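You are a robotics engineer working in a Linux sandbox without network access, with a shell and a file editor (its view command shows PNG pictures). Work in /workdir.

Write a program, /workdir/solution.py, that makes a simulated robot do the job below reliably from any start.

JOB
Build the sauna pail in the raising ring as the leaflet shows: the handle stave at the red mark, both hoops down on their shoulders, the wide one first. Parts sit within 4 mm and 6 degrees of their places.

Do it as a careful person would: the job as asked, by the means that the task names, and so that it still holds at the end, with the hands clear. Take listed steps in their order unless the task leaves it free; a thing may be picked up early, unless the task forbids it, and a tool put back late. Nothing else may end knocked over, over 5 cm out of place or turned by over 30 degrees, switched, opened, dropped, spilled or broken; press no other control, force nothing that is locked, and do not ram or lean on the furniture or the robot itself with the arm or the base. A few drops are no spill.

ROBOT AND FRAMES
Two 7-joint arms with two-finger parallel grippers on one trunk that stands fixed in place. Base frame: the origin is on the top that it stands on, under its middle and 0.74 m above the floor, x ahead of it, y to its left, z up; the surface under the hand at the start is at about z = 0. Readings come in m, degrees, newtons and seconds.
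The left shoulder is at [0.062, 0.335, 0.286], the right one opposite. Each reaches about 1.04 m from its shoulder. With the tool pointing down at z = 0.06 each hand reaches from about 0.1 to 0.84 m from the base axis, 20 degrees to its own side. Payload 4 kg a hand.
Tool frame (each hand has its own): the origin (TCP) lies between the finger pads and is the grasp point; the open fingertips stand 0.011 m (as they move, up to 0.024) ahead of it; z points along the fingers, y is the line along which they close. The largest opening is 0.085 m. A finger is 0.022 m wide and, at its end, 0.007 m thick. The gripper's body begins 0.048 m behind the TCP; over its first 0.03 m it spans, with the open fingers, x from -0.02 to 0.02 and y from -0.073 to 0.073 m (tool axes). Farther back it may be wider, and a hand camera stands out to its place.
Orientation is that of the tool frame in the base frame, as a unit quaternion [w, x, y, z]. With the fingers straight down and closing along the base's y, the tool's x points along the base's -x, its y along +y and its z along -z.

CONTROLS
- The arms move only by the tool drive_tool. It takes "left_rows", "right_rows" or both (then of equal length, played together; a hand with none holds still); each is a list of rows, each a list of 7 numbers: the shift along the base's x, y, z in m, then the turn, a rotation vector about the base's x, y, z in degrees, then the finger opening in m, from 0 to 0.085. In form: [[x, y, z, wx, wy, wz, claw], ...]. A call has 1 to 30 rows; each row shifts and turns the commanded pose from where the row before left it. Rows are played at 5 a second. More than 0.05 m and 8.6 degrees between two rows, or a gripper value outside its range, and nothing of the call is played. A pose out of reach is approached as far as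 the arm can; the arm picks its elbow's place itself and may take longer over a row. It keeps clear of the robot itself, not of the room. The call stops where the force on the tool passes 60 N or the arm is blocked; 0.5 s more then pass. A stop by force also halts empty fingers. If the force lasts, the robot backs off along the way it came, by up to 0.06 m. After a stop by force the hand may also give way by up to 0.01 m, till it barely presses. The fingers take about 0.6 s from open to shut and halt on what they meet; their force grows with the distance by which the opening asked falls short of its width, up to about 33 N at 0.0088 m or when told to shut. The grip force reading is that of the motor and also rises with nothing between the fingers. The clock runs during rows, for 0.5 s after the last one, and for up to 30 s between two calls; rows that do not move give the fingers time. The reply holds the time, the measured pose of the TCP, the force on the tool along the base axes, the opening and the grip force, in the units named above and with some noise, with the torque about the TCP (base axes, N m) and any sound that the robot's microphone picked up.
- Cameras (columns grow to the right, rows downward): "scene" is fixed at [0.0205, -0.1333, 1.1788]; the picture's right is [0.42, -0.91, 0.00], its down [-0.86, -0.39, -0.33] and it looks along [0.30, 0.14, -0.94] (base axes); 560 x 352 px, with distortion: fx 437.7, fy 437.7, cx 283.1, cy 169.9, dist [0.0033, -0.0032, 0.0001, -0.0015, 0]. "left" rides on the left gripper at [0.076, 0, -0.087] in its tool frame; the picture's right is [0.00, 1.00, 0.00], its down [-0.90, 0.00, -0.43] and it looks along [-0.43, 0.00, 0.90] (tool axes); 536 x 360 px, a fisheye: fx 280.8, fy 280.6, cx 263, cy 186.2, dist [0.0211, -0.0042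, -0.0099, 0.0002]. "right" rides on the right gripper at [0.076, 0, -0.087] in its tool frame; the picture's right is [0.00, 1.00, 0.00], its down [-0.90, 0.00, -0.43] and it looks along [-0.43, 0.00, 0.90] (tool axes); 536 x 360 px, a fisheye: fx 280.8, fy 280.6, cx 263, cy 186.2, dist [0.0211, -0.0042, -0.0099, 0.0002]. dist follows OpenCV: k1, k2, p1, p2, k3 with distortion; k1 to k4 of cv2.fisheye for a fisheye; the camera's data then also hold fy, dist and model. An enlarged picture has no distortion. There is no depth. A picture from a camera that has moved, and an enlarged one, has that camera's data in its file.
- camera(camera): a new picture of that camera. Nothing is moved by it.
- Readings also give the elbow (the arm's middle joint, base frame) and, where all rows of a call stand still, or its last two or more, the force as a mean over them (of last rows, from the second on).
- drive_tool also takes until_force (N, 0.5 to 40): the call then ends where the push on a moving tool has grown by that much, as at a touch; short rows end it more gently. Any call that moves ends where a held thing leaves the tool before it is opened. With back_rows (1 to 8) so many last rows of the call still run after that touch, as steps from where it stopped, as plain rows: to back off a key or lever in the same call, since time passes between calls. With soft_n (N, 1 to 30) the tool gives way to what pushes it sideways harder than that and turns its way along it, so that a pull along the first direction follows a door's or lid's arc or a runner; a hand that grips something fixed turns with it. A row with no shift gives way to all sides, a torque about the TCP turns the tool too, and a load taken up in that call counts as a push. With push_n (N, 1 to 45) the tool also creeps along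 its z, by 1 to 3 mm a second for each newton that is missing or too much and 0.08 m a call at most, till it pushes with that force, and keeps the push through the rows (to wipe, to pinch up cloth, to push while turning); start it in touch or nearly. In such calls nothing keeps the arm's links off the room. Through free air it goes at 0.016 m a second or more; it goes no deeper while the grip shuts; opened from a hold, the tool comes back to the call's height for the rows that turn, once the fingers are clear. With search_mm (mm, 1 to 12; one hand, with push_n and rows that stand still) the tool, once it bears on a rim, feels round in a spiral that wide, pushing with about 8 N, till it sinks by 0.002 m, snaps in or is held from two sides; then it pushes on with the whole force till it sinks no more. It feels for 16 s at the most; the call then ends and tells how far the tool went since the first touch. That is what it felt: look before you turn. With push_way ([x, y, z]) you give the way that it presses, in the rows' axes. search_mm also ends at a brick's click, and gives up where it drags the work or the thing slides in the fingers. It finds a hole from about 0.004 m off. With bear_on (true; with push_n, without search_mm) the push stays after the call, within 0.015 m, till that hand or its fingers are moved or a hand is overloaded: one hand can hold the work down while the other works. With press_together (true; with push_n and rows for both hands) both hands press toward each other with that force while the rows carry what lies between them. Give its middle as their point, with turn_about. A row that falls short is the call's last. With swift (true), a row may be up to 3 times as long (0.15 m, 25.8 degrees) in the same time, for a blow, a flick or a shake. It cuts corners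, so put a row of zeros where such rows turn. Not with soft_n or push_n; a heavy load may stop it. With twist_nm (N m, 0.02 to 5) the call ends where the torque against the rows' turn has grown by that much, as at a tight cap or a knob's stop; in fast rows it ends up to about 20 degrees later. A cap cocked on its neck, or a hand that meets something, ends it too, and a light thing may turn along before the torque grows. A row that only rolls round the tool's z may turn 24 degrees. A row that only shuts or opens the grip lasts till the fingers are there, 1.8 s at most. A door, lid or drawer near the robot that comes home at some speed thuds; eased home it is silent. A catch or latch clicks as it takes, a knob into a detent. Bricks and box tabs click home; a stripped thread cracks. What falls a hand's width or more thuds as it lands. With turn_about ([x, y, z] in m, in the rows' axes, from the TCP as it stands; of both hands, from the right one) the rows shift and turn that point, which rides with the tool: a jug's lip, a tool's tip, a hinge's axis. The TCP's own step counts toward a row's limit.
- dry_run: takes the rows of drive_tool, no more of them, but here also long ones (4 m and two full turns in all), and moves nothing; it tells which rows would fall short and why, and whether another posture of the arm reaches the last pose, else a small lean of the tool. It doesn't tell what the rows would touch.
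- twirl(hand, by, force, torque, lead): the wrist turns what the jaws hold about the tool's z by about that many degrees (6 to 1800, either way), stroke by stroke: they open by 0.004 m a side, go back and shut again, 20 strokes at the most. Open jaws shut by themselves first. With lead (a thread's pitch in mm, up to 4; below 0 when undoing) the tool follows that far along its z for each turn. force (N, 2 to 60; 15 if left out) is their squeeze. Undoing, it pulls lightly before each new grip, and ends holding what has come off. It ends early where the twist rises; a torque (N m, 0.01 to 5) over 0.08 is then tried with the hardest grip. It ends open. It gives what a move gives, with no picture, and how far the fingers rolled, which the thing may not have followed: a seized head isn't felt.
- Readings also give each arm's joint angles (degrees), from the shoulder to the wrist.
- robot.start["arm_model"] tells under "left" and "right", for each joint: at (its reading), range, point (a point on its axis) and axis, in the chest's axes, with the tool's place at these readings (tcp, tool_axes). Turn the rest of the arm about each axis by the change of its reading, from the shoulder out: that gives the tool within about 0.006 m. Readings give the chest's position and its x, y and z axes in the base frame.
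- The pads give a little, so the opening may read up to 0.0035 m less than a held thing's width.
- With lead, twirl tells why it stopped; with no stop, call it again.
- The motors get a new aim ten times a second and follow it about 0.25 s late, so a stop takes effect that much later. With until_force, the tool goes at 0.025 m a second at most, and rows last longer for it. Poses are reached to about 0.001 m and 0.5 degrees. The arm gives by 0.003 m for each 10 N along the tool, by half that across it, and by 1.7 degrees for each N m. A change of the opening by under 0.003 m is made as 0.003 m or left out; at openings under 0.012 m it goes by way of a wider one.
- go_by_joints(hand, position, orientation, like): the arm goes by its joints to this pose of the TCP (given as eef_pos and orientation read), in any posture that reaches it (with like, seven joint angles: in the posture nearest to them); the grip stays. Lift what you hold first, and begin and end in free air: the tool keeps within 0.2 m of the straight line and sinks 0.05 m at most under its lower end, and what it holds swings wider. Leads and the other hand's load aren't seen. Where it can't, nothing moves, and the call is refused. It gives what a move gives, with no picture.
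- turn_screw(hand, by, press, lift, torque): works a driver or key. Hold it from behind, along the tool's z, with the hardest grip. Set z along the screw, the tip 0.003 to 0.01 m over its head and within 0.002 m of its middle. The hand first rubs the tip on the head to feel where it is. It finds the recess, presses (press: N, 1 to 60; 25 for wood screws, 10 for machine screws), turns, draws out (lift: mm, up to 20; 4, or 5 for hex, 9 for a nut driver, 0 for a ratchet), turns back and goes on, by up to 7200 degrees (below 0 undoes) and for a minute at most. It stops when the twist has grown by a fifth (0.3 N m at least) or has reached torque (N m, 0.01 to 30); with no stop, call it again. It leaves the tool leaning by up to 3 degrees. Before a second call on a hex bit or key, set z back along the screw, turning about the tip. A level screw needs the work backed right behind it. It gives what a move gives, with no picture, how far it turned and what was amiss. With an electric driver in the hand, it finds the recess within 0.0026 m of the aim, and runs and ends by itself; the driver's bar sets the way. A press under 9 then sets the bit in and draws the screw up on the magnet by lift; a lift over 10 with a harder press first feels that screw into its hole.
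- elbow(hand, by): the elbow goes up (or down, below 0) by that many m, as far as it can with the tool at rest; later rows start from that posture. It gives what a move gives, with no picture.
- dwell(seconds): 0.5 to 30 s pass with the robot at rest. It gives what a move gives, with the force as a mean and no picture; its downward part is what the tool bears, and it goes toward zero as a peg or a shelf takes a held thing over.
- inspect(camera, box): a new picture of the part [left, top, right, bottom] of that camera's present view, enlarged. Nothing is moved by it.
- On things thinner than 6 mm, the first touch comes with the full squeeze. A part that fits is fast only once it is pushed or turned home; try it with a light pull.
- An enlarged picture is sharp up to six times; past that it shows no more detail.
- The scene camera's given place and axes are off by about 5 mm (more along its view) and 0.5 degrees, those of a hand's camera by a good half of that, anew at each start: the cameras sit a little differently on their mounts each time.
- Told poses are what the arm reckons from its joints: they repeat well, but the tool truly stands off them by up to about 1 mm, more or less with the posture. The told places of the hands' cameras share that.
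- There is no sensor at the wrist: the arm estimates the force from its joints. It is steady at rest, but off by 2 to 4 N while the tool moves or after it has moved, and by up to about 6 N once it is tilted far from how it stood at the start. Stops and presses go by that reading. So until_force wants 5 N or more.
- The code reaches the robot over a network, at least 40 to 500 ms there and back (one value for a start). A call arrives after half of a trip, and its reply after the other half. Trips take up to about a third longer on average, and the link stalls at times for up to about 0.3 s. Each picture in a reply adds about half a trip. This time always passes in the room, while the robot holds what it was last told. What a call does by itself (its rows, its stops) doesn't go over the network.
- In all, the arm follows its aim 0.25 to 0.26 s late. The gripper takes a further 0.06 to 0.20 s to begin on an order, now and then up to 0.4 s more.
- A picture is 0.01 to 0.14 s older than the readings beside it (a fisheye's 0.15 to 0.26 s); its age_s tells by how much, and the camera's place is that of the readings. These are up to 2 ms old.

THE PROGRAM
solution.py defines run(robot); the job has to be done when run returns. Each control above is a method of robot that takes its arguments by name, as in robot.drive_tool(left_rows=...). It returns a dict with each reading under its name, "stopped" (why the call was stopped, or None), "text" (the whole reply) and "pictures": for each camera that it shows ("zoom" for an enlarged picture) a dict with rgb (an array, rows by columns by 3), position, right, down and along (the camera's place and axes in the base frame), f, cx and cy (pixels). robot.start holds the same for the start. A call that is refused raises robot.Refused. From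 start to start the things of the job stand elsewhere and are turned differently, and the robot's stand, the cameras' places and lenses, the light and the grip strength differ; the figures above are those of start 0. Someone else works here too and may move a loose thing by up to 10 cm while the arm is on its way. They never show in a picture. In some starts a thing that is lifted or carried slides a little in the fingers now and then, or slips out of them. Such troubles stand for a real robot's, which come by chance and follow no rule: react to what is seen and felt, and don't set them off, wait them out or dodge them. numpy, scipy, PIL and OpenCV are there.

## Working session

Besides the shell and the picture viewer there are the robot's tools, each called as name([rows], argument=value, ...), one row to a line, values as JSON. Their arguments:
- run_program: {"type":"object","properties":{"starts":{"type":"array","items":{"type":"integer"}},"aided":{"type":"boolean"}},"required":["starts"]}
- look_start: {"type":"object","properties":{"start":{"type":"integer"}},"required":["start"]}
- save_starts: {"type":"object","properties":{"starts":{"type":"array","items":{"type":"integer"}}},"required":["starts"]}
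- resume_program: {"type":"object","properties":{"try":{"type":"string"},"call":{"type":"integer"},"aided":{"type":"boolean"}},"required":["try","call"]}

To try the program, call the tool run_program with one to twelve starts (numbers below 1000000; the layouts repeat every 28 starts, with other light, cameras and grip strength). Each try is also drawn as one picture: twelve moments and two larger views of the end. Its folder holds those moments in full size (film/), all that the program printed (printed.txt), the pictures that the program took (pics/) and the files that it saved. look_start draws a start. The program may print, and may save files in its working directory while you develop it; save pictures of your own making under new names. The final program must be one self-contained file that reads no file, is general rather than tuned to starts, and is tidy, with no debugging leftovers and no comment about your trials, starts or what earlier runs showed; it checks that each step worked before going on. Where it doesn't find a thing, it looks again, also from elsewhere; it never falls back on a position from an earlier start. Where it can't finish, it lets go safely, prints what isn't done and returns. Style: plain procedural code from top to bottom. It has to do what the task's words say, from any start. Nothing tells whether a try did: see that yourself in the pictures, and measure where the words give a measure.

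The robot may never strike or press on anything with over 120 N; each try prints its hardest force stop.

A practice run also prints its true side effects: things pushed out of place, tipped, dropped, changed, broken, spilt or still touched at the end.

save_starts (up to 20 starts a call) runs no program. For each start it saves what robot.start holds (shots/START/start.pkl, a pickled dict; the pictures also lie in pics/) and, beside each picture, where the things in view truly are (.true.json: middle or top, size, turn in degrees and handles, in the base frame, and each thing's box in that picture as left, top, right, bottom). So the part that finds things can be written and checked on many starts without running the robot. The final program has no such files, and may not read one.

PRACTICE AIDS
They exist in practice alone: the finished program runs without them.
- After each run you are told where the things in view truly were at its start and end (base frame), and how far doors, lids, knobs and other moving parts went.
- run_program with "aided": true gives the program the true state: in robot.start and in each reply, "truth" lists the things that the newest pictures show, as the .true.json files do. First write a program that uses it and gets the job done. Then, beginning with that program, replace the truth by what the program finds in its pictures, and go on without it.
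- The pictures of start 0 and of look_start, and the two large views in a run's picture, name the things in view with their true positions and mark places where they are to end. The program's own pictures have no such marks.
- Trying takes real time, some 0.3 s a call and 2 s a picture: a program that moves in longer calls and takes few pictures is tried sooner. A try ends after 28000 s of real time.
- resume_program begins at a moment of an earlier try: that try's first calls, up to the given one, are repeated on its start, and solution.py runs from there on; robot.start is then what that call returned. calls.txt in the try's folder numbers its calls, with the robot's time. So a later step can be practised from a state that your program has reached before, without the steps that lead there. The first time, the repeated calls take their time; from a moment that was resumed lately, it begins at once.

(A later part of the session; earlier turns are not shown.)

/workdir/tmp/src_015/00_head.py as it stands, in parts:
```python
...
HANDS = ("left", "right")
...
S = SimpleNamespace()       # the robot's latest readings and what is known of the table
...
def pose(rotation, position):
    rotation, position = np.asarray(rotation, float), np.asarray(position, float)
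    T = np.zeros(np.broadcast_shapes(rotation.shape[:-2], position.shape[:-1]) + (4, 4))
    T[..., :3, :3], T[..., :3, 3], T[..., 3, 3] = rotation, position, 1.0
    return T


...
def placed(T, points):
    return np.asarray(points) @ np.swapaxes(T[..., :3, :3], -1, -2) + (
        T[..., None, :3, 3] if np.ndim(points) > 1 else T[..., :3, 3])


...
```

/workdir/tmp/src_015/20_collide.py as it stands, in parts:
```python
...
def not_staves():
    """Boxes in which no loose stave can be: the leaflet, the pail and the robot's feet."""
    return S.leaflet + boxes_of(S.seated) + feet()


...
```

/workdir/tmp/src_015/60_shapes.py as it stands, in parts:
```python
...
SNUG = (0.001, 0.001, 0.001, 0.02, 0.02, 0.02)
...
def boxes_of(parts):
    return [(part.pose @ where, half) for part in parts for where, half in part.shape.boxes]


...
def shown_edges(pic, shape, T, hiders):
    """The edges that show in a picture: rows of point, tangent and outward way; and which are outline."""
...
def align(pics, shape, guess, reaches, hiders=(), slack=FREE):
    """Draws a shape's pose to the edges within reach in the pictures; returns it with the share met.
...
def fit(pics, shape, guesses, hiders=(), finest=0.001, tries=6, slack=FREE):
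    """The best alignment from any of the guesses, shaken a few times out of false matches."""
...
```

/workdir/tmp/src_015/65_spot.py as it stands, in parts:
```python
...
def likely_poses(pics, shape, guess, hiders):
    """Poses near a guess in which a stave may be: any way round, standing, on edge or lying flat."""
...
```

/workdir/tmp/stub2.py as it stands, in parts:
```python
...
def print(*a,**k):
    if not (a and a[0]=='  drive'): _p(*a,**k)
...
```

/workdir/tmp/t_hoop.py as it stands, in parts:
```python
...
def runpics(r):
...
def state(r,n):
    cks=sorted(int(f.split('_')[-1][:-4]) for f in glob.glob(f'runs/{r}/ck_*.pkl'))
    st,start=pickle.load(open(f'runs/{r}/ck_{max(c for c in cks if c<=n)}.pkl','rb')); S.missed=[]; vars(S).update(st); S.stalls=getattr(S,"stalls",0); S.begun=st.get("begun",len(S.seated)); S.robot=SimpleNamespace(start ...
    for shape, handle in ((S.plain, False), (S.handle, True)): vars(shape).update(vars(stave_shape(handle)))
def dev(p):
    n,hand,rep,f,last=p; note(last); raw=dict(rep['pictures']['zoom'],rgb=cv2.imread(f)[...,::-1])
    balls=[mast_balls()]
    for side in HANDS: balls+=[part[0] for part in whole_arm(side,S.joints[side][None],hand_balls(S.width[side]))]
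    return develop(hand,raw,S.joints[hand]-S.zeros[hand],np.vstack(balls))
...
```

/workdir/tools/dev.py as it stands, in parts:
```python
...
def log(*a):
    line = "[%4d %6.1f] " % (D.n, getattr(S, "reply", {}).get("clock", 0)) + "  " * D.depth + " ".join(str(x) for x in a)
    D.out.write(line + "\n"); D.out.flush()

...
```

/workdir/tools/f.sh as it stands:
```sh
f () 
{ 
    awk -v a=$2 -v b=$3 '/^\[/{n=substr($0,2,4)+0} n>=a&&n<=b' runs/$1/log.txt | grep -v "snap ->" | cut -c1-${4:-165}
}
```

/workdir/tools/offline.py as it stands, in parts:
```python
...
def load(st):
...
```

```bash
cd /workdir; cat > tmp/t_neck.py <<'E'
exec(open('tmp/t_hoop.py').read())
runs=sys.argv[1:]
for r in runs:
    P=runpics(r); cks=sorted(int(f.split('_')[-1][:-4]) for f in glob.glob(f'runs/{r}/ck_*.pkl'))
    L=open(f'runs/{r}/log.txt').read().split('\n')
    ends=[int(l[1:5]) for l in L if l.startswith('[') and 'survey ->' in l]
    for n in ends[:3]:
        if n not in cks: continue
        state(r,n)
        if S.seated: continue
        e=S.handle.edges; neck=SimpleNamespace(edges=e[e[:,0,2]>0.064],planes=S.handle.planes,mix=S.handle.mix)
        Q=[q for q in P if q[0]<=n][-6:]; pics={h:[dev(q) for q in Q if q[1]==h] for h in HANDS}
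        truth=[t for q in Q for t in q[2]['truth'] if 'stave' in t['name']]
        for s in S.loose:
            ps=pics[HANDS[int(s.pose[1,3]<S.ring[1,3])]]
            hid=not_staves()+boxes_of([o for o in S.loose if o is not s and o.share>s.share])+boxes_of(S.racks.values())
            T,sp=fit(ps,S.plain,likely_poses(ps,S.plain,s.pose,hid),hid,0.002)
            H,sh=fit(ps,S.handle,likely_poses(ps,S.handle,T,hid),hid,0.002)
            hs=[t for t in truth if 'handle' in t['name']]
            real=bool(hs) and min(np.linalg.norm(hs[0]['centre']-placed(s.pose,[0,0,z])) for z in (-0.036,0,0.036))<0.012
            ns=align(ps,neck,H,(0.002,0.0015),hid,SNUG)[1]; cnt=sum(len(shown_edges(p,neck,H,hid)[0]) for p in ps)
            if real or sh>0.75*sp: print(r,n,'HANDLE' if real else 'plain ',s.pose[:3,3].round(3),'z%.1f'%s.pose[2,2],'plain %.2f handle %.2f ratio %.2f neck %.2f n %d'%(sp,sh,sh/max(sp,0.01),ns,cnt),flush=True)
E
export OMP_NUM_THREADS=1; (timeout 550 python3 tmp/t_neck.py $(ls runs | grep ^015) > tmp/neck1.txt 2>&1 &  timeout 550 python3 tmp/t_neck.py $(ls runs | grep ^014) > tmp/neck2.txt 2>&1; wait); cat tmp/neck1.txt tmp/neck2.txt | grep HANDLE | sort -k1,1 | cut -c5-; echo;  cat tmp/neck1.txt tmp/neck2.txt | grep -v HANDLE | cut -c5-
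```

```text
start85 35 HANDLE [0.352 0.65  0.007] z-0.0 plain 0.54 handle 0.54 ratio 1.00 neck 0.40 n 237
start86 37 HANDLE [0.401 0.673 0.007] z-0.0 plain 0.71 handle 0.71 ratio 1.00 neck 0.50 n 224
start87 37 HANDLE [0.436 0.392 0.007] z-0.0 plain 0.67 handle 0.73 ratio 1.08 neck 0.70 n 172
start88 36 HANDLE [0.352 0.593 0.007] z-0.0 plain 0.63 handle 0.60 ratio 0.96 neck 0.42 n 216
start89 36 HANDLE [0.263 0.399 0.007] z-0.0 plain 0.66 handle 0.70 ratio 1.06 neck 0.63 n 235
start90 37 HANDLE [0.431 0.251 0.007] z-0.0 plain 0.75 handle 0.72 ratio 0.96 neck 0.54 n 198
start91 35 HANDLE [0.292 0.431 0.007] z-0.0 plain 0.50 handle 0.52 ratio 1.02 neck 0.41 n 200
start92 115 HANDLE [0.204 0.415 0.008] z-0.0 plain 0.43 handle 0.47 ratio 1.08 neck 0.46 n 182
start92 34 HANDLE [0.204 0.414 0.007] z-0.0 plain 0.55 handle 0.56 ratio 1.01 neck 0.41 n 197
start92 76 HANDLE [0.204 0.414 0.007] z-0.0 plain 0.58 handle 0.60 ratio 1.04 neck 0.50 n 203
start93 37 HANDLE [0.221 0.351 0.008] z-0.0 plain 0.48 handle 0.50 ratio 1.04 neck 0.40 n 239
start94 35 HANDLE [0.188 0.416 0.007] z-0.0 plain 0.47 handle 0.49 ratio 1.04 neck 0.38 n 228
start96 36 HANDLE [0.352 0.649 0.007] z-0.0 plain 0.66 handle 0.71 ratio 1.07 neck 0.67 n 217
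start97 36 HANDLE [0.203 0.562 0.031] z-0.0 plain 0.62 handle 0.63 ratio 1.02 neck 0.50 n 183
start112 38 HANDLE [0.209 0.392 0.007] z-0.0 plain 0.52 handle 0.55 ratio 1.07 neck 0.43 n 241
start113 36 HANDLE [0.355 0.647 0.007] z-0.0 plain 0.52 handle 0.54 ratio 1.04 neck 0.43 n 237
start114 36 HANDLE [0.402 0.673 0.007] z-0.0 plain 0.49 handle 0.50 ratio 1.01 neck 0.38 n 224
start115 39 HANDLE [0.434 0.391 0.007] z-0.0 plain 0.64 handle 0.67 ratio 1.05 neck 0.63 n 172
start116 37 HANDLE [0.351 0.594 0.007] z-0.0 plain 0.67 handle 0.68 ratio 1.01 neck 0.55 n 216
start117 35 HANDLE [0.264 0.398 0.007] z-0.0 plain 0.62 handle 0.67 ratio 1.09 neck 0.63 n 238
start118 43 HANDLE [0.432 0.251 0.007] z-0.0 plain 0.72 handle 0.71 ratio 0.98 neck 0.50 n 213
start119 38 HANDLE [0.29  0.43  0.007] z-0.0 plain 0.51 handle 0.53 ratio 1.03 neck 0.39 n 199
start120 106 HANDLE [0.203 0.415 0.007] z-0.0 plain 0.58 handle 0.60 ratio 1.04 neck 0.46 n 199
start120 34 HANDLE [0.203 0.414 0.007] z-0.0 plain 0.54 handle 0.56 ratio 1.03 neck 0.42 n 138
start120 66 HANDLE [0.203 0.415 0.007] z-0.0 plain 0.62 handle 0.61 ratio 0.99 neck 0.40 n 187
start122 37 HANDLE [0.188 0.416 0.007] z-0.0 plain 0.50 handle 0.51 ratio 1.03 neck 0.40 n 229
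start124 36 HANDLE [0.353 0.649 0.007] z-0.0 plain 0.61 handle 0.65 ratio 1.07 neck 0.60 n 217
start125 35 HANDLE [0.202 0.562 0.031] z-0.0 plain 0.65 handle 0.71 ratio 1.11 neck 0.60 n 183

start112 38 plain  [ 0.427 -0.385  0.017] z0.1 plain 0.72 handle 0.55 ratio 0.76 neck 0.11 n 159
start112 38 plain  [0.421 0.075 0.007] z-0.0 plain 0.69 handle 0.64 ratio 0.92 neck 0.10 n 59
start112 38 plain  [ 0.43  -0.22   0.008] z-0.0 plain 0.52 handle 0.40 ratio 0.76 neck 0.12 n 205
start112 38 plain  [ 0.423 -0.35   0.008] z-0.0 plain 0.51 handle 0.42 ratio 0.82 neck 0.05 n 73
start113 36 plain  [0.375 0.216 0.006] z-0.0 plain 0.65 handle 0.54 ratio 0.83 neck 0.07 n 83
start113 36 plain  [0.235 0.498 0.064] z1.0 plain 0.60 handle 0.46 ratio 0.76 neck 0.21 n 200
start113 36 plain  [0.235 0.452 0.065] z1.0 plain 0.53 handle 0.41 ratio 0.76 neck 0.15 n 191
start113 36 plain  [ 0.324 -0.048  0.008] z-0.0 plain 0.49 handle 0.37 ratio 0.77 neck 0.07 n 168
start114 36 plain  [ 0.264 -0.066  0.011] z0.1 plain 0.68 handle 0.52 ratio 0.76 neck 0.06 n 172
start114 36 plain  [ 0.243 -0.267  0.007] z-0.0 plain 0.56 handle 0.44 ratio 0.79 neck 0.08 n 28
start114 36 plain  [0.335 0.313 0.065] z1.0 plain 0.50 handle 0.38 ratio 0.76 neck 0.09 n 163
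start115 39 plain  [0.411 0.259 0.006] z-0.0 plain 0.76 handle 0.58 ratio 0.76 neck 0.07 n 163
start115 39 plain  [0.451 0.132 0.007] z-0.0 plain 0.66 handle 0.54 ratio 0.82 neck 0.04 n 108
start116 37 plain  [0.251 0.379 0.007] z-0.0 plain 0.62 handle 0.54 ratio 0.86 neck 0.06 n 52
start116 37 plain  [0.271 0.485 0.007] z-0.0 plain 0.54 handle 0.47 ratio 0.88 neck 0.17 n 114
start117 35 plain  [0.357 0.143 0.006] z-0.0 plain 0.75 handle 0.58 ratio 0.77 neck 0.09 n 146
start117 35 plain  [0.085 0.175 0.007] z-0.0 plain 0.70 handle 0.54 ratio 0.78 neck 0.05 n 126
start117 35 plain  [0.192 0.079 0.007] z-0.0 plain 0.59 handle 0.47 ratio 0.79 neck 0.05 n 16
start117 35 plain  [ 0.228 -0.436  0.008] z-0.0 plain 0.56 handle 0.46 ratio 0.82 neck 0.07 n 82
start118 43 plain  [ 0.177 -0.566  0.008] z-0.0 plain 0.67 handle 0.51 ratio 0.76 neck 0.05 n 189
start119 38 plain  [0.272 0.164 0.008] z-0.0 plain 0.61 handle 0.51 ratio 0.84 neck 0.19 n 129
start119 38 plain  [ 0.265 -0.383  0.008] z-0.0 plain 0.55 handle 0.41 ratio 0.75 neck 0.12 n 185
start120 34 plain  [ 0.19  -0.263  0.007] z-0.0 plain 0.74 handle 0.69 ratio 0.94 neck 0.01 n 7
start120 34 plain  [0.202 0.185 0.007] z-0.0 plain 0.57 handle 0.53 ratio 0.92 neck 0.12 n 37
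start120 66 plain  [0.202 0.185 0.008] z-0.0 plain 0.62 handle 0.56 ratio 0.91 neck 0.14 n 47
start120 66 plain  [ 0.19  -0.263  0.008] z-0.0 plain 0.61 handle 0.59 ratio 0.97 neck 0.02 n 6
start120 106 plain  [ 0.19  -0.262  0.008] z-0.0 plain 0.72 handle 0.69 ratio 0.96 neck 0.08 n 8
start120 106 plain  [0.202 0.185 0.007] z-0.0 plain 0.63 handle 0.56 ratio 0.88 neck 0.14 n 64
start120 106 plain  [ 0.203 -0.269  0.017] z0.1 plain 0.76 handle 0.58 ratio 0.75 neck 0.08 n 157
start120 106 plain  [0.391 0.161 0.007] z-0.0 plain 0.75 handle 0.56 ratio 0.76 neck 0.05 n 152
start120 106 plain  [0.285 0.209 0.063] z1.0 plain 0.57 handle 0.48 ratio 0.84 neck 0.21 n 166
start122 37 plain  [ 0.224 -0.335  0.007] z-0.0 plain 0.71 handle 0.64 ratio 0.89 neck 0.06 n 46
start122 37 plain  [0.254 0.254 0.019] z0.2 plain 0.67 handle 0.50 ratio 0.75 neck 0.13 n 164
start122 37 plain  [ 0.266 -0.226  0.007] z-0.0 plain 0.56 handle 0.46 ratio 0.82 neck 0.10 n 117
start124 36 plain  [ 0.201 -0.298  0.006] z-0.0 plain 0.72 handle 0.57 ratio 0.79 neck 0.03 n 126
start124 36 plain  [ 0.118 -0.125  0.007] z-0.0 plain 0.65 handle 0.49 ratio 0.75 neck 0.04 n 148
start125 35 plain  [0.026 0.483 0.007] z-0.0 plain 0.68 handle 0.56 ratio 0.82 neck 0.19 n 94
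start125 35 plain  [0.14  0.44  0.008] z-0.0 plain 0.61 handle 0.54 ratio 0.89 neck 0.06 n 34
start85 35 plain  [0.376 0.219 0.006] z-0.0 plain 0.73 handle 0.65 ratio 0.89 neck 0.05 n 49
start85 35 plain  [ 0.325 -0.046  0.008] z-0.0 plain 0.60 handle 0.46 ratio 0.76 neck 0.08 n 179
start85 35 plain  [0.234 0.501 0.064] z1.0 plain 0.63 handle 0.48 ratio 0.76 neck 0.14 n 200
start86 37 plain  [ 0.24  -0.267  0.007] z-0.0 plain 0.57 handle 0.45 ratio 0.79 neck 0.06 n 28
start87 37 plain  [0.452 0.133 0.007] z-0.0 plain 0.66 handle 0.53 ratio 0.81 neck 0.04 n 105
start87 37 plain  [0.267 0.231 0.007] z-0.0 plain 0.55 handle 0.42 ratio 0.76 neck 0.16 n 103
start87 37 plain  [ 0.231 -0.233  0.008] z0.0 plain 0.52 handle 0.39 ratio 0.75 neck 0.07 n 129
start88 36 plain  [0.251 0.378 0.008] z-0.0 plain 0.56 handle 0.48 ratio 0.86 neck 0.06 n 41
start88 36 plain  [0.271 0.483 0.008] z-0.0 plain 0.56 handle 0.49 ratio 0.87 neck 0.15 n 101
start88 36 plain  [0.335 0.358 0.064] z1.0 plain 0.54 handle 0.41 ratio 0.76 neck 0.14 n 205
start89 36 plain  [0.085 0.177 0.006] z-0.0 plain 0.80 handle 0.61 ratio 0.77 neck 0.04 n 124
start89 36 plain  [0.356 0.145 0.006] z-0.0 plain 0.78 handle 0.60 ratio 0.76 neck 0.08 n 141
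start89 36 plain  [ 0.227 -0.434  0.008] z-0.0 plain 0.55 handle 0.47 ratio 0.85 neck 0.12 n 88
start90 37 plain  [ 0.255 -0.525  0.008] z-0.0 plain 0.50 handle 0.38 ratio 0.77 neck 0.05 n 181
start91 35 plain  [ 0.266 -0.382  0.007] z-0.0 plain 0.51 handle 0.39 ratio 0.75 neck 0.10 n 207
start91 35 plain  [0.273 0.165 0.007] z-0.0 plain 0.51 handle 0.44 ratio 0.86 neck 0.16 n 131
start91 35 plain  [0.261 0.274 0.007] z-0.0 plain 0.47 handle 0.41 ratio 0.87 neck 0.11 n 65
start92 34 plain  [ 0.204 -0.269  0.016] z0.1 plain 0.74 handle 0.56 ratio 0.75 neck 0.08 n 160
start92 34 plain  [ 0.191 -0.263  0.007] z-0.0 plain 0.73 handle 0.68 ratio 0.93 neck 0.01 n 7
start92 34 plain  [0.203 0.184 0.007] z-0.0 plain 0.54 handle 0.48 ratio 0.89 neck 0.07 n 69
start92 76 plain  [ 0.191 -0.262  0.008] z-0.0 plain 0.59 handle 0.58 ratio 0.99 neck 0.03 n 6
start92 76 plain  [0.203 0.185 0.007] z-0.0 plain 0.57 handle 0.53 ratio 0.94 neck 0.05 n 42
start92 76 plain  [0.192 0.245 0.007] z-0.0 plain 0.59 handle 0.46 ratio 0.79 neck 0.07 n 57
start92 115 plain  [ 0.191 -0.262  0.008] z-0.0 plain 0.57 handle 0.53 ratio 0.92 neck 0.02 n 9
start92 115 plain  [ 0.204 -0.269  0.017] z0.1 plain 0.71 handle 0.53 ratio 0.76 neck 0.09 n 150
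start92 115 plain  [0.286 0.208 0.063] z1.0 plain 0.57 handle 0.47 ratio 0.82 neck 0.18 n 166
start92 115 plain  [0.203 0.185 0.007] z-0.0 plain 0.55 handle 0.46 ratio 0.85 neck 0.05 n 71
start92 115 plain  [ 0.188 -0.382  0.007] z-0.0 plain 0.53 handle 0.42 ratio 0.80 neck 0.05 n 18
start93 37 plain  [ 0.256 -0.282  0.007] z-0.0 plain 0.55 handle 0.46 ratio 0.83 neck 0.09 n 95
start93 37 plain  [ 0.159 -0.133  0.008] z-0.0 plain 0.54 handle 0.42 ratio 0.78 neck 0.07 n 132
start93 37 plain  [0.39  0.182 0.058] z1.0 plain 0.47 handle 0.38 ratio 0.81 neck 0.21 n 190
start94 35 plain  [ 0.224 -0.334  0.007] z-0.0 plain 0.68 handle 0.59 ratio 0.87 neck 0.04 n 61
start94 35 plain  [ 0.266 -0.226  0.007] z-0.0 plain 0.56 handle 0.44 ratio 0.78 neck 0.09 n 134
start94 35 plain  [0.335 0.35  0.063] z1.0 plain 0.51 handle 0.39 ratio 0.76 neck 0.18 n 190
start96 36 plain  [ 0.282 -0.135  0.024] z0.3 plain 0.72 handle 0.54 ratio 0.75 neck 0.13 n 173
start96 36 plain  [ 0.2   -0.299  0.006] z-0.0 plain 0.73 handle 0.58 ratio 0.79 neck 0.05 n 120
start96 36 plain  [0.207 0.286 0.006] z-0.0 plain 0.70 handle 0.53 ratio 0.76 neck 0.04 n 153
start96 36 plain  [0.164 0.432 0.006] z-0.0 plain 0.66 handle 0.50 ratio 0.76 neck 0.11 n 177
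start96 36 plain  [ 0.117 -0.125  0.007] z-0.0 plain 0.62 handle 0.47 ratio 0.75 neck 0.03 n 147
start97 36 plain  [0.027 0.484 0.007] z-0.0 plain 0.69 handle 0.55 ratio 0.80 neck 0.15 n 95
start97 36 plain  [0.141 0.44  0.008] z-0.0 plain 0.53 handle 0.47 ratio 0.90 neck 0.05 n 38
```

```bash
cd /workdir; . tools/f.sh; f 015_start120 72 400 170 | grep -v drive | grep -E "^\[" | grep -E "next_stave|study ->|take|SETB|put_down|survey$" | head -60; f 015_start120 106 106 170 | grep handle
```

```text
[  72  312.9] study -> <handle [0.202 0.413 0.007] z-0.02> 0.80 truth handle stave [ 1. -0. -2.] tilt 95 (mine 91) (5.6s)
[  72  312.9] next_stave -> [<stave [0.285 0.301 0.064] z1.00>,<plan left open 0.026 cost 2.2 direct>] (1.1s)
[  79  340.9] study -> <stave [0.285 0.3   0.065] z1.00> 0.73 truth pail stave [-0. -0.  1.] tilt 0 (mine 3) (9.1s)
[  79  340.9] take <stave [0.285 0.3   0.065] z1.00> <plan left open 0.026 cost 1.7 direct> [pic,pic]
[  86  368.6] put_down left
[  93  391.8] survey
[ 106  431.9] next_stave -> [<handle [0.203 0.415 0.007] z-0.02>,<plan right open 0.051 cost 5.6 >] (3.1s)
[ 112  478.9] study -> <handle [0.203 0.414 0.007] z-0.02> 0.81 truth handle stave [ 1. -0. -2.] tilt 95 (mine 91) (6.0s)
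[ 112  478.9] next_stave -> [<handle [0.202 0.185 0.007] z-0.02>,<plan right open 0.061 cost 4.0 >] (2.7s)
[ 116  498.0] study -> <handle [0.202 0.184 0.008] z-0.00> 0.62 truth pail stave [-21. -28.  -1.] tilt 95 (mine 90) (12.7s)
[ 116  498.0] take <handle [0.202 0.184 0.008] z-0.00> <plan right open 0.053 cost 4.8 > [pic,pic]
[ 137  568.0]   !!SETBACK in hand_over the left hand did not get hold of the stave's top
[ 138  569.2]   put_down right
[ 152  607.9] survey
[ 170  658.5] next_stave -> [<handle [0.204 0.414 0.008] z-0.01>,<plan right open 0.045 cost 5.7 >] (2.7s)
[ 175  704.5] study -> <handle [0.203 0.414 0.007] z-0.02> 0.82 truth handle stave [ 1. -0. -2.] tilt 95 (mine 91) (5.7s)
[ 175  704.5] next_stave -> [<handle [0.203 0.414 0.007] z-0.02>,None] (0.0s)
[ 182  729.9] study -> <handle [0.203 0.414 0.007] z-0.02> 0.86 truth handle stave [ 0. -1. -2.] tilt 95 (mine 91) (11.6s)
[ 182  729.9] next_stave -> [<handle [0.203 0.414 0.007] z-0.02>,None] (0.0s)
[ 186  749.4] study -> <handle [0.203 0.414 0.008] z-0.02> 0.79 truth handle stave [ 1. -0. -2.] tilt 95 (mine 91) (8.6s)
[ 186  749.4] next_stave -> [<handle [0.203 0.414 0.008] z-0.02>,None] (0.0s)
[ 189  761.9] study -> <handle [0.203 0.414 0.007] z-0.02> 0.80 truth handle stave [ 1. -0. -2.] tilt 95 (mine 91) (8.8s)
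[ 189  761.9] next_stave -> [<handle [0.203 0.414 0.007] z-0.02>,None] (0.0s)
[ 192  774.5] study -> <handle [0.203 0.414 0.007] z-0.02> 0.80 truth handle stave [ 1. -0. -2.] tilt 95 (mine 91) (8.8s)
[ 192  774.5] next_stave -> [<handle [0.203 0.414 0.007] z-0.02>,None] (0.0s)
[ 195  787.2] study -> <handle [0.203 0.414 0.008] z-0.02> 0.81 truth handle stave [ 1. -0. -2.] tilt 95 (mine 91) (8.5s)
[ 195  787.2] next_stave -> [<handle [0.203 0.414 0.008] z-0.02>,None] (0.0s)
[ 199  801.0] study -> <handle [0.203 0.414 0.007] z-0.02> 0.79 truth handle stave [ 1. -0. -2.] tilt 95 (mine 91) (8.1s)
[ 199  801.0] next_stave -> [<handle [0.203 0.414 0.007] z-0.02>,None] (0.0s)
[ 203  814.0] study -> <handle [0.203 0.414 0.007] z-0.02> 0.80 truth handle stave [ 1. -0. -2.] tilt 95 (mine 91) (9.0s)
[ 203  814.0] next_stave -> [<handle [0.203 0.414 0.007] z-0.02>,None] (0.0s)
[ 207  827.8] study -> <handle [0.203 0.414 0.007] z-0.02> 0.80 truth handle stave [ 1. -0. -2.] tilt 95 (mine 91) (9.0s)
[ 207  827.8] next_stave -> [<handle [0.203 0.414 0.007] z-0.02>,None] (0.0s)
[ 210  840.7] study -> <handle [0.203 0.414 0.007] z-0.02> 0.81 truth handle stave [ 1. -0. -2.] tilt 95 (mine 91) (9.5s)
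[ 210  840.7] next_stave -> [<handle [0.203 0.414 0.007] z-0.02>,None] (0.0s)
[ 213  854.1] study -> <handle [0.203 0.414 0.007] z-0.02> 0.81 truth handle stave [ 1. -0. -2.] tilt 95 (mine 91) (9.0s)
      <handle [ 0.19  -0.262  0.008] z-0.02> 0.69 truth pail stave [-21. -18.  10.] tilt 82 (mine 91)
      <handle [0.203 0.415 0.007] z-0.02> 0.61 truth handle stave [ 0. -1. -2.] tilt 95 (mine 91)
      <handle [0.202 0.185 0.007] z-0.02> 0.55 truth pail stave [-21. -30.   0.] tilt 95 (mine 91)
[ 106  431.9] next_stave -> [<handle [0.203 0.415 0.007] z-0.02>,<plan right open 0.051 cost 5.6 >] (3.1s)
[ 106  431.9] study right <handle [0.203 0.415 0.007] z-0.02>
```

```bash
cd /workdir; cat > tmp/t_like.py <<'E'
import pickle,glob,numpy as np
np.set_printoptions(precision=0,suppress=True,linewidth=200)
tot=0; ds=[]
for f in sorted(glob.glob('runs/01[45]*/calls.pkl')):
    C=pickle.load(open(f,'rb')); last=C[0][2]; k=0
    for n,(name,kw,rep) in enumerate(C):
        if isinstance(rep,str) : continue
        if name=='go_by_joints':
            h=kw['hand']; d=np.abs(np.array(rep[h+'_joint angles'])-kw['like']).max(); ds.append(d)
            if d>6 and k<3: k+=1; print(f[5:18],n,h,'from',np.array(last[h+'_joint angles']),'like',np.array(kw['like']),'got',np.array(rep[h+'_joint angles']),rep['stopped'])
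        if name!='inspect': last=rep
ds=np.array(ds); print(len(ds),[(t,(ds>t).sum()) for t in (1,2,4,6,10,20)])
E
python3 tmp/t_like.py
```

```text
014_start85/c 15 left from [ -90.   30.  -98.   73.   32.  109. -148.] like [ -78.  -13. -114.   98.   -1.   91. -125.] got [ -74.  -16. -108.   98.   -3.   91. -122.] None
014_start85/c 85 right from [ -92.  -42. -131.   58.  -28.   89.   42.] like [ -91.   -4. -117.   66.    4.  101.   80.] got [ -86.   -5. -111.   66.    2.  101.   81.] None
014_start85/c 172 right from [  28.    2.   -0.  107.   -6.   80. -112.] like [ 50.   5.  -0. 126.   3.  52. -51.] got [ 43.   6.  -7. 126.   3.  52. -52.] None
014_start86/c 79 left from [ 90.   7.  -2. 106.  42.  91.  67.] like [ 58.   2.   0. 118.  26.  74. -34.] got [ 64.   2.   7. 118.  26.  74. -33.] None
014_start86/c 83 left from [ 21.  13.  51. 101. -18.  84. -22.] like [-84.   5. -98. 134.  19.  38. 153.] got [-79.   8. -96. 134.  24.  39. 147.] None
014_start86/c 200 left from [  83.  -30.   76.   76.   31.  110. -148.] like [  84.    8.  116.   90.  -12.  107. -118.] got [  77.   11.  113.   90.  -13.  108. -114.] None
014_start87/c 17 left from [ -89.    3. -124.   71.   19.   99.   30.] like [ -99.  -28. -152.   70.    1.   87.  -86.] got [ -95.  -29. -145.   70.   -3.   87.  -83.] None
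014_start87/c 182 right from [ -7.   3.  -8. 110.   0.  74.  34.] like [-21.  -2. -44. 111.  -6.  72.  98.] got [-10.  -2. -34. 112.  -6.  72.  98.] None
014_start87/c 208 right from [ 12.   8.  -1. 105.  -0.  78. -35.] like [  57.    2.   13.  113.  -10.   58. -135.] got [  45.    3.   -0.  112.  -10.   58. -136.] None
014_start88/c 22 left from [122. -15.  32. 109.  26.  83.   2.] like [147. -26. 119.  82.   1.  95.  92.] got [144. -29. 113.  82.   4.  95.  88.] None
014_start88/c 24 left from [144. -29. 113.  82.   4.  95.  88.] like [160. -16. 147.  56.  20. 113.  -6.] got [154. -17. 136.  57.  23. 114.  -8.] None
014_start88/c 68 right from [-88.  11. -80. 106. -11.  83.  34.] like [-93.   1. -94. 102. -17.  82.  42.] got [-85.   4. -91. 102. -14.  81.  37.] None
014_start89/c 14 left from [ 86. -34.  71.  76.  35. 112. 147.] like [ 87.  -2.  48.  70.  18. 102.  26.] got [ 80.  -2.  42.  70.  18. 102.  26.] None
014_start89/c 31 right from [ -89.   34. -104.   73.   36.  112.  147.] like [-138.    7. -126.   72.    4.  107.   14.] got [-128.    8. -120.   72.    6.  107.   11.] None
014_start89/c 33 right from [-128.    8. -120.   72.    6.  107.   11.] like [-110.   19. -162.   88.   19.  109.   16.] got [-103.   20. -159.   88.   20.  110.   12.] None
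014_start90/c 15 left from [ -89.   34. -104.   73.   36.  112.  148.] like [ -93.   -4. -122.   60.   12.  105.   32.] got [ -88.   -5. -115.   60.   10.  105.   33.] None
014_start90/c 226 left from [ -60.   34. -158.   92.   22.  106.   59.] like [ -97.  -18. -147.   54.    3.  109.   11.] got [ -93.  -20. -139.   53.   -0.  110.   14.] None
014_start90/c 446 right from [-93.  11. -84. 133. -12.  48. 162.] like [-106.   22. -134.  136.   -5.   34.  161.] got [-101.   24. -131.  136.    1.   33.  154.] None
014_start91/c 14 left from [ -89.   34. -104.   73.   36.  112.  147.] like [ -99.   -2. -131.   63.   17.  106.   18.] got [ -90.   -2. -121.   63.   17.  106.   18.] None
014_start91/c 15 left from [ -90.   -2. -121.   63.   17.  106.   18.] like [-109.  -37. -158.   54.   -1.  101. -112.] got [-106.  -38. -150.   54.   -6.  102. -109.] None
014_start91/c 59 right from [ 73.  17.  41. 115. -85.  54.  -0.] like [ 81.  10.  46.  92. -17.  72.  40.] got [ 76.   9.  40.  91. -16.  72.  38.] None
014_start92/c 14 left from [ -92.    2. -125.   71.   17.  104.   17.] like [-100.  -28. -153.   70.   -1.   95. -114.] got [ -96.  -30. -144.   70.   -4.   95. -110.] None
014_start92/c 64 left from [ -6.  29. -17. 114. -44.  42. 116.] like [-25.   2.   0.  70.  -9. 109.  -7.] got [-19.   2.   7.  71.  -9. 110.  -7.] None
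014_start92/c 68 left from [-19. -51.   8.  99.  -1. 107. -41.] like [ 41.   4.   0.  69.   6. 110.  19.] got [ 35.   4.  -7.  68.   6. 110.  19.] None
014_start93/c 17 left from [ -88.    3. -124.   71.   19.  100.   30.] like [ -99.  -28. -152.   70.    1.   87.  -86.] got [ -94.  -29. -143.   69.   -4.   88.  -82.] None
014_start93/c 149 left from [-77.  12. -74. 110.  -9.  68. -23.] like [ -87.   17.  -54.  119.  -20.   71. -139.] got [ -82.   15.  -48.  119.  -22.   73. -137.] None
014_start94/c 14 left from [ -92.    4. -122.   73.   19.  102.   20.] like [-106.  -26. -150.   74.    1.   92. -106.] got [-101.  -28. -141.   74.   -3.   92. -102.] None
014_start94/c 210 right from [ 15.   5.   6. 107.  -0.  79.   1.] like [ 55.   4.  18. 110. -10.  67. -64.] got [ 46.   4.   8. 109.  -9.  67. -64.] None
014_start94/c 239 left from [ 19.  -2. -12. 111.  -7.  74. -88.] like [  57.    3.    4.  112.   -9.   56. -156.] got [  48.    4.   -5.  112.   -8.   56. -156.] None
014_start96/c 97 left from [ 83. -13.  32.  96.  45.  76. -77.] like [ 93.   2.  -5. 116.  63.  44.  -8.] got [102.   2.   4. 116.  62.  44.  -8.] None
014_start96/c 110 left from [ 83.   8.  14. 119. 100.  -2.  11.] like [ 81.   5.  34. 122. 132. -40.  31.] got [ 73.   4.  25. 122. 133. -39.  30.] None
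014_start96/c 307 right from [  56.    6.   27.  119.   -4.   71. -145.] like [ 45.   1. -12. 117.  -7.  48. -64.] got [ 60.   1.   3. 118.  -7.  48. -63.] None
014_start97/c 20 left from [105.  18. 145. 106. -26. 101.  37.] like [132. -31. -18. 124.  19.  96. -53.] got [126. -32. -20. 124.  19.  95. -48.] None
014_start97/c 79 right from [ -83.    9. -109.  114.   -6.   68.  -80.] like [ -81.  -21. -142.   91.    3.   83.    0.] got [ -76.  -22. -136.   91.    0.   83.    3.] None
014_start97/c 81 right from [ -76.  -22. -136.   91.    0.   83.    3.] like [-107.  -19. -142.  113.  -17.   64.  -26.] got [-102.  -20. -135.  113.  -19.   65.  -23.] None
015_start112/ 136 right from [-79.  17. -79. 106. -63.  43. -92.] like [ -30.   -4.  -44.  116. -116.   -3.  -19.] got [ -29.   -4.  -42.  116. -104.   -3.  -32.] None
015_start112/ 152 right from [ -96.   48. -155.  104. -114.  -43.   14.] like [-112.   58. -145.   91.  -86.   -1.  -15.] got [-161.   23. -117.   90. -114.   62.  -39.] None
015_start112/ 153 right from [-161.   23. -117.   90. -114.   62.  -39.] like [-151.   51. -122.   77.  -70.   71.  -56.] got [-160.   37. -103.   77.  -92.   92.  -54.] None
015_start113/ 33 right from [107. -16.  82.  76.  -3. 103.   4.] like [132.   8.  55.  67.   4. 107.  18.] got [127.   8.  48.  67.   5. 107.  16.] None
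015_start113/ 155 left from [-104.   27.  -64.  103.  -14.   95.  -22.] like [-113.   17.  -49.   98.    1.   80.  -61.] got [-108.   15.  -43.   98.   -1.   80.  -59.] None
015_start113/ 337 right from [ 68. -14.  36.  97.  -2.  75. 136.] like [ 54.   2.  -0. 119. -35.  40. 152.] got [ 61.   2.   8. 119. -35.  40. 152.] None
015_start114/ 22 left from [120. -16.  31. 109.  26.  83.   2.] like [147. -26. 120.  82.   1.  95.  92.] got [144. -29. 113.  82.   4.  95.  88.] None
015_start114/ 24 left from [144. -29. 113.  82.   4.  95.  88.] like [160. -16. 147.  56.  20. 113.  -6.] got [154. -18. 136.  56.  23. 114.  -9.] None
015_start114/ 77 left from [ 89.   7.  -3. 106.  42.  91.  67.] like [ 57.   1.   0. 117.  26.  74. -34.] got [ 70.   1.  13. 118.  26.  74. -33.] None
015_start115/ 18 left from [ -89.   34. -104.   73.   35.  112.  148.] like [ -98.   -1. -131.   64.   17.  106.   17.] got [ -89.   -2. -121.   64.   17.  106.   18.] None
015_start115/ 19 left from [ -89.   -2. -121.   64.   17.  106.   18.] like [-108.  -36. -158.   55.   -1.  101. -113.] got [-103.  -38. -148.   55.   -6.  101. -109.] None
015_start115/ 40 right from [-23. -22.  27.  91.  -7.  99. -16.] like [-56.   6. -38.  82.  14. 105.  66.] got [-51.   5. -32.  82.  14. 105.  67.] None
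015_start116/ 1 left from [   7.   32.   48.   78.  -23.   80. -140.] like [  46.   -1.   60.   77.    6.   96. -146.] got [  39.   -1.   53.   77.    5.   96. -146.] None
015_start116/ 23 left from [124. -16.  33. 109.  27.  84.   0.] like [150. -30. 126.  78.   0.  95.  63.] got [148. -32. 119.  78.   4.  95.  60.] None
015_start116/ 25 left from [148. -32. 119.  78.   4.  95.  60.] like [159. -16. 146.  57.  20. 113.  -6.] got [154. -17. 137.  57.  22. 114.  -8.] None
015_start117/ 30 right from [ -89.   34. -104.   73.   35.  112.  148.] like [-138.    7. -126.   72.    4.  106.   14.] got [-130.    8. -121.   72.    6.  106.   11.] None
015_start117/ 114 right from [ -86.   52. -118.  121.   10.   54.  145.] like [ -96.   10. -124.  116.   21.   78.   55.] got [ -89.   11. -120.  116.   23.   78.   53.] None
015_start117/ 202 left from [-100.   16. -103.   76.   -2.  102.   -4.] like [ -76.   28. -164.   90.   12.  113.   95.] got [ -69.   29. -163.   90.   14.  114.   90.] None
015_start118/ 11 right from [ 38.  10.  -1.  70.  -7.  94. -10.] like [  7.   1.   0. 105. -19.  78.  87.] got [ 13.   1.   6. 105. -19.  78.  87.] None
015_start118/ 21 left from [ -89.   34. -104.   73.   36.  112.  147.] like [ -93.   -5. -123.   59.   12.  106.   32.] got [ -88.   -6. -116.   59.   10.  106.   33.] None
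015_start118/ 181 left from [  11.   -7.  -72.  117. -150.  -60.  -62.] like [ -77.   25. -154.  116. -147.  -79.   61.] got [ -71.   26. -151.  116. -145.  -81.   58.] None
015_start119/ 17 left from [ -89.   34. -104.   73.   35.  112.  148.] like [ -98.   -2. -131.   63.   17.  107.   17.] got [ -89.   -2. -120.   63.   17.  106.   18.] None
015_start119/ 18 left from [ -89.   -2. -120.   63.   17.  106.   18.] like [-108.  -37. -158.   54.   -1.  101. -113.] got [-104.  -38. -149.   54.   -6.  102. -109.] None
015_start119/ 167 right from [ 22.  18. -45. 111.  26.  49. 108.] like [-30.   1. -72. 108.   4.  63. 153.] got [-22.   1. -65. 108.   3.  63. 153.] None
015_start120/ 14 left from [ -92.    3. -125.   72.   17.  103.   17.] like [ -99.  -28. -152.   71.   -1.   95. -115.] got [ -95.  -29. -144.   70.   -4.   95. -111.] None
015_start120/ 39 left from [-96.  13. -52. 105. -13.  85. -30.] like [-106.   17.  -55.  111.   -9.   80. -101.] got [-101.   15.  -48.  111.  -10.   80.  -98.] None
015_start120/ 58 left from [-31. -50.  12.  99.  -5. 108. -28.] like [ 41.   4.   0.  69.   6. 110.  19.] got [ 36.   4.  -7.  68.   6. 111.  18.] None
015_start122/ 15 left from [ -89.   34. -104.   73.   35.  112.  148.] like [-103.    1. -130.   68.   16.  107.    9.] got [ -96.    1. -124.   68.   16.  107.    8.] None
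015_start122/ 16 left from [ -96.    1. -124.   68.   16.  107.    8.] like [-117.  -32. -155.   64.   -3.  102. -130.] got [-112.  -34. -145.   63.   -8.  102. -126.] None
015_start122/ 77 right from [  2.  16. -50.  99.  21.  83.  33.] like [  4.   1.   0. 107.  -5.  74. -60.] got [ -8.   1. -12. 106.  -4.  74. -60.] None
015_start124/ 19 left from [ 91.  13. 115. 102. -30.  90.  26.] like [109.  -1.  75. 105.  -1.  87.  13.] got [ 98.  -0.  65. 105.  -2.  87.  13.] None
015_start124/ 24 left from [144. -39. 103.  78.  12.  95.  48.] like [160. -16. 147.  57.  20. 113.  -6.] got [154. -17. 138.  57.  22. 114.  -8.] None
015_start124/ 50 left from [  -0.   12.   24.  110.  -22.   71. -104.] like [  1.   4.  -6. 121. -40.  63. -72.] got [  7.   4.   0. 121. -40.  63. -72.] None
015_start125/ 62 right from [ -81.    9. -121.   99.   -6.   77.  123.] like [ -94.   -7. -131.   88.  -16.   81.  127.] got [ -88.   -8. -123.   88.  -18.   81.  129.] None
015_start125/ 86 right from [ -91.  -42. -131.   59.  -28.   89.   42.] like [ -90.   -4. -117.   66.    4.  100.   80.] got [ -86.   -4. -111.   66.    2.  100.   81.] None
015_start125/ 101 left from [-31.  28. -14.  93.  -7.  91.  56.] like [-43.  29. -19. 116. -35.  63. 138.] got [-30.  26. -14.  98.  -9.  84.  65.] stopped (left hand): the held thing left the tool; the commanded pose is now the measured one
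9112 [(1, np.int64(5971)), (2, np.int64(4336)), (4, np.int64(2404)), (6, np.int64(1429)), (10, np.int64(1022)), (20, np.int64(984))]
```

```bash
cd /workdir; cat > tmp/t_like2.py <<'E'
import pickle,glob,numpy as np
np.set_printoptions(precision=0,suppress=True,linewidth=200)
for f in sorted(glob.glob('runs/01[0145]*/calls.pkl')):
    C=pickle.load(open(f,'rb')); last=C[0][2]; k=0
    for n,(name,kw,rep) in enumerate(C):
        if isinstance(rep,str) : continue
        if name=='go_by_joints':
            h=kw['hand']; d=np.abs(np.array(rep[h+'_joint angles'])-kw['like']).max()
            if d>16 and k<4 and not rep['stopped']: k+=1; print(f[5:18],n,h,'from',np.array(last[h+'_joint angles']),'like',np.array(kw['like']),'got',np.array(rep[h+'_joint angles']),np.round(kw['position'],2)*100, rep['text'][:0])
        if name!='inspect': last=rep
print(C[0][2]['arm_model']['left']['range'])
E
python3 tmp/t_like2.py
```

```text
010_start29/c 895 right from [ 23.   6.  62.  77.  -6. 100. 128.] like [ -2.   0.   0.  77. -21. 106.  26.] got [ 20.  -0.  22.  78. -20. 106.  26.] [ 35. -23.  49.] 
010_start29/c 1266 left from [ 74. -18. -76.  84. -13. 107.   0.] like [ 33. -59.  -9.  77. -19. 111.  -3.] got [ 86. -32. -55.  76.  26. 115. -71.] [-6. 24. 59.] 
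010_start29/c 1776 left from [136. -42. -26.  62.  11. 104.   8.] like [141. -54.  -6.  56.  11. 103.   9.] got [121. -53.  19.  57. -18. 104.  32.] [10. 34. 77.] 
010_start29/c 2111 right from [ 22.   6.  60.  76.  -6. 100. 128.] like [ -2.   0.   0.  77. -21. 106.  26.] got [ 20.  -0.  22.  78. -21. 106.  26.] [ 35. -23.  49.] 
010_start30/c 131 left from [ -44.   49. -110.   99.   -6.  110.   99.] like [ -30.   60. -149.  108.  -47.  111.  101.] got [-99. -45. -39. 107.  41.  90. -30.] [ 2. 46. 57.] 
010_start31/c 545 left from [ 48.   8.  -6.  65.  11. 108.  11.] like [-21.   2.   0.  72. -12. 106. -12.] got [ -3.   2.  19.  72. -12. 106. -12.] [38. 39. 49.] 
010_start32/c 266 left from [ 60.   3.  27.  65.  18.  81. -74.] like [111.  -1.   6.  54.  39.  61.  -6.] got [ 89.  -1. -14.  53.  38.  61.  -5.] [ 11. -18.  82.] 
010_start32/c 274 left from [116. -37. -12.  94.  42. 109.  49.] like [ 80. -59.  10.  94.  36. 111. -40.] got [ 62. -56.  20.  94.  27. 100. -22.] [24. 44. 51.] 
010_start33/c 411 right from [ 74.   7.   3. 127. -72. -20. -92.] like [ 83.  -0.  58. 102. -32.  40.  26.] got [ 60.   1.  36. 101. -32.  40.  26.] [48. -2. 43.] 
010_start33/c 819 right from [ 86.  -9. 105.  77.   9. 100. 141.] like [ 99. -33.  83.  43. -19. 105. 115.] got [102. -23. 118.  43. -46. 114. 128.] [ 43. -36.  70.] 
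010_start33/c 821 right from [102. -23. 118.  43. -46. 114. 128.] like [107. -40.  90.  25. -47. 112. 108.] got [-68.  37. -69.  23. -63. 115. 111.] [ 37. -40.  82.] 
010_start33/c 826 right from [ 46. -22.  13.  14. -53. 113.  97.] like [ 68. -34.  29.  12. -51. 112.  94.] got [  67.  -28.  134.    4. -160.  118.   88.] [ -5. -36.  94.] 
010_start34/c 224 right from [ 74. -29.  70.  59.  13. 106. 146.] like [ 61. -47.  38.  41.  13. 111. 154.] got [ 47. -36.  74.  42. -24. 113. 174.] [ 23. -56.  73.] 
010_start34/c 239 right from [105. -25. -22.  75.   9. 104.  65.] like [ 89. -52. -32.  34. -10. 111.  89.] got [-78.  37.  88.  36.  49. 118.  66.] [-17. -51.  76.] 
010_start34/c 388 right from [128. -38.  85.  64. -16.  74. 158.] like [148. -54.  70.  58. -24.  60. 163.] got [ -8.  26. -16.  56.  81. -96.   2.] [47. -4. 79.] 
010_start34/c 393 right from [170. -71.  54.  52. -29.  45. 168.] like [169. -40.  42.  66. -49.  78. 152.] got [158. -33.  51.  66. -66.  88. 158.] [ -3. -19.  90.] 
010_start36/c 677 left from [ -24.    2.    8.  118.   11.   59. -125.] like [-30.   1. -21. 117.  17.  28. -12.] got [-13.   1.  -4. 117.  16.  28. -12.] [51. 44. 31.] 
010_start40/c 292 left from [  27.    6.   66.   77.   -6.  100. -142.] like [  6. -34.  43.  19.   4. 111. -79.] got [  1. -31.  68.  19. -23. 112. -74.] [-0. 59. 85.] 
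010_start41/c 878 right from [ 21.   6.  59.  77.  -5. 100. 127.] like [ -2.   0.   0.  77. -21. 106.  26.] got [ 20.  -1.  22.  78. -21. 106.  26.] [ 35. -23.  49.] 
010_start41/c 1016 left from [ 70. -33. -58.  82.  25.  90. -14.] like [ 57. -52. -32.  78.  38.  87. -23.] got [ 155.   46. -133.   78.  -68.  117.   62.] [ 6. 27. 77.] 
010_start41/c 1741 left from [ 47.  -1. -24.  59.   7.  83.  64.] like [ 82. -31.  -4.  15.  -2. 111.  72.] got [ 88. -29. -34.  14.  31. 113.  66.] [ 2. 32. 92.] 
010_start41/c 1749 left from [ 134.   15. -166.   75.    3.   62.  130.] like [ 101.   35. -161.   71.   -8.   79.  104.] got [  33.   24. -157.   71.  -63.  108.  140.] [ 2. 56. 76.] 
011_start31/c 238 right from [  6.   0. -27. 111.  -6.  71. -88.] like [  55.    1.    4.  114.   -9.   56. -153.] got [  37.    2.  -14.  113.   -8.   56. -154.] [24. -4. 27.] 
011_start33/c 343 right from [ 14.  13.  52. 117. -22.  57. -39.] like [ 11.   1. -31. 134. -67.  21.  32.] got [ 38.  -0.  -5. 134. -67.  22.  32.] [28.  2. 25.] 
014_start86/c 317 left from [-153.  -58.   28.  101.   12.   99.  -67.] like [-138.  -71.  -13.   95.  -51.  111. -107.] got [-107.  -55.  -41.   94.  -25.   84. -141.] [36. 41. 48.] 
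014_start97/c 248 left from [108. -32.  85. 101.  -1. 101. -23.] like [112. -76.  28.  94.  24. 111.  24.] got [ 96. -66.  45.  94.  15. 103.  47.] [28. 36. 43.] 
015_start112/ 152 right from [ -96.   48. -155.  104. -114.  -43.   14.] like [-112.   58. -145.   91.  -86.   -1.  -15.] got [-161.   23. -117.   90. -114.   62.  -39.] [ 34. -53.  94.] 
015_start112/ 153 right from [-161.   23. -117.   90. -114.   62.  -39.] like [-151.   51. -122.   77.  -70.   71.  -56.] got [-160.   37. -103.   77.  -92.   92.  -54.] [ 13. -52.  91.] 
015_start112/ 154 right from [-160.   37. -103.   77.  -92.   92.  -54.] like [-141.   79. -127.   63.  -26.   80.  -74.] got [-148.   56.  -79.   63.  -71.  106.  -54.] [  2. -70.  73.] 
015_start112/ 290 right from [-23.   8. -37. 107.   5.  78.  -9.] like [ 21.  -2.  -9. 115.  -8.  68. -99.] got [  1.  -1. -28. 115.  -9.  68. -98.] [ 27. -16.  27.] 
015_start113/ 468 left from [ -5. -40.  -2.  99. -75.   5. -52.] like [  13.  -64.   -3.   93. -113.  -33.  -22.] got [ -69.  -36.   44.   94. -102.   78.  -93.] [ 5. 47. 95.] 
015_start113/ 469 left from [ -69.  -36.   44.   94. -102.   78.  -93.] like [ -19.  -62.   21.   90. -127.    3.  -43.] got [ -72.  -32.   52.   91. -120.   65. -107.] [-10.  49. 101.] 
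015_start113/ 470 left from [ -72.  -32.   52.   91. -120.   65. -107.] like [ -20.  -60.   24.   89. -136.   -3.  -49.] got [-107.  -14.   47.   89. -130.   83. -140.] [-11.  55.  99.] 
015_start113/ 471 left from [-107.  -14.   47.   89. -130.   83. -140.] like [ -38.  -51.   22.   88. -141.    6.  -66.] got [-103.  -27.   35.   88. -123.   61. -141.] [ -6.  50. 104.] 
[[-175.0, 175.0], [-126.0, 126.0], [-175.0, 175.0], [2.0, 145.0], [-175.0, 175.0], [-117.0, 117.0], [-175.0, 175.0]]
```

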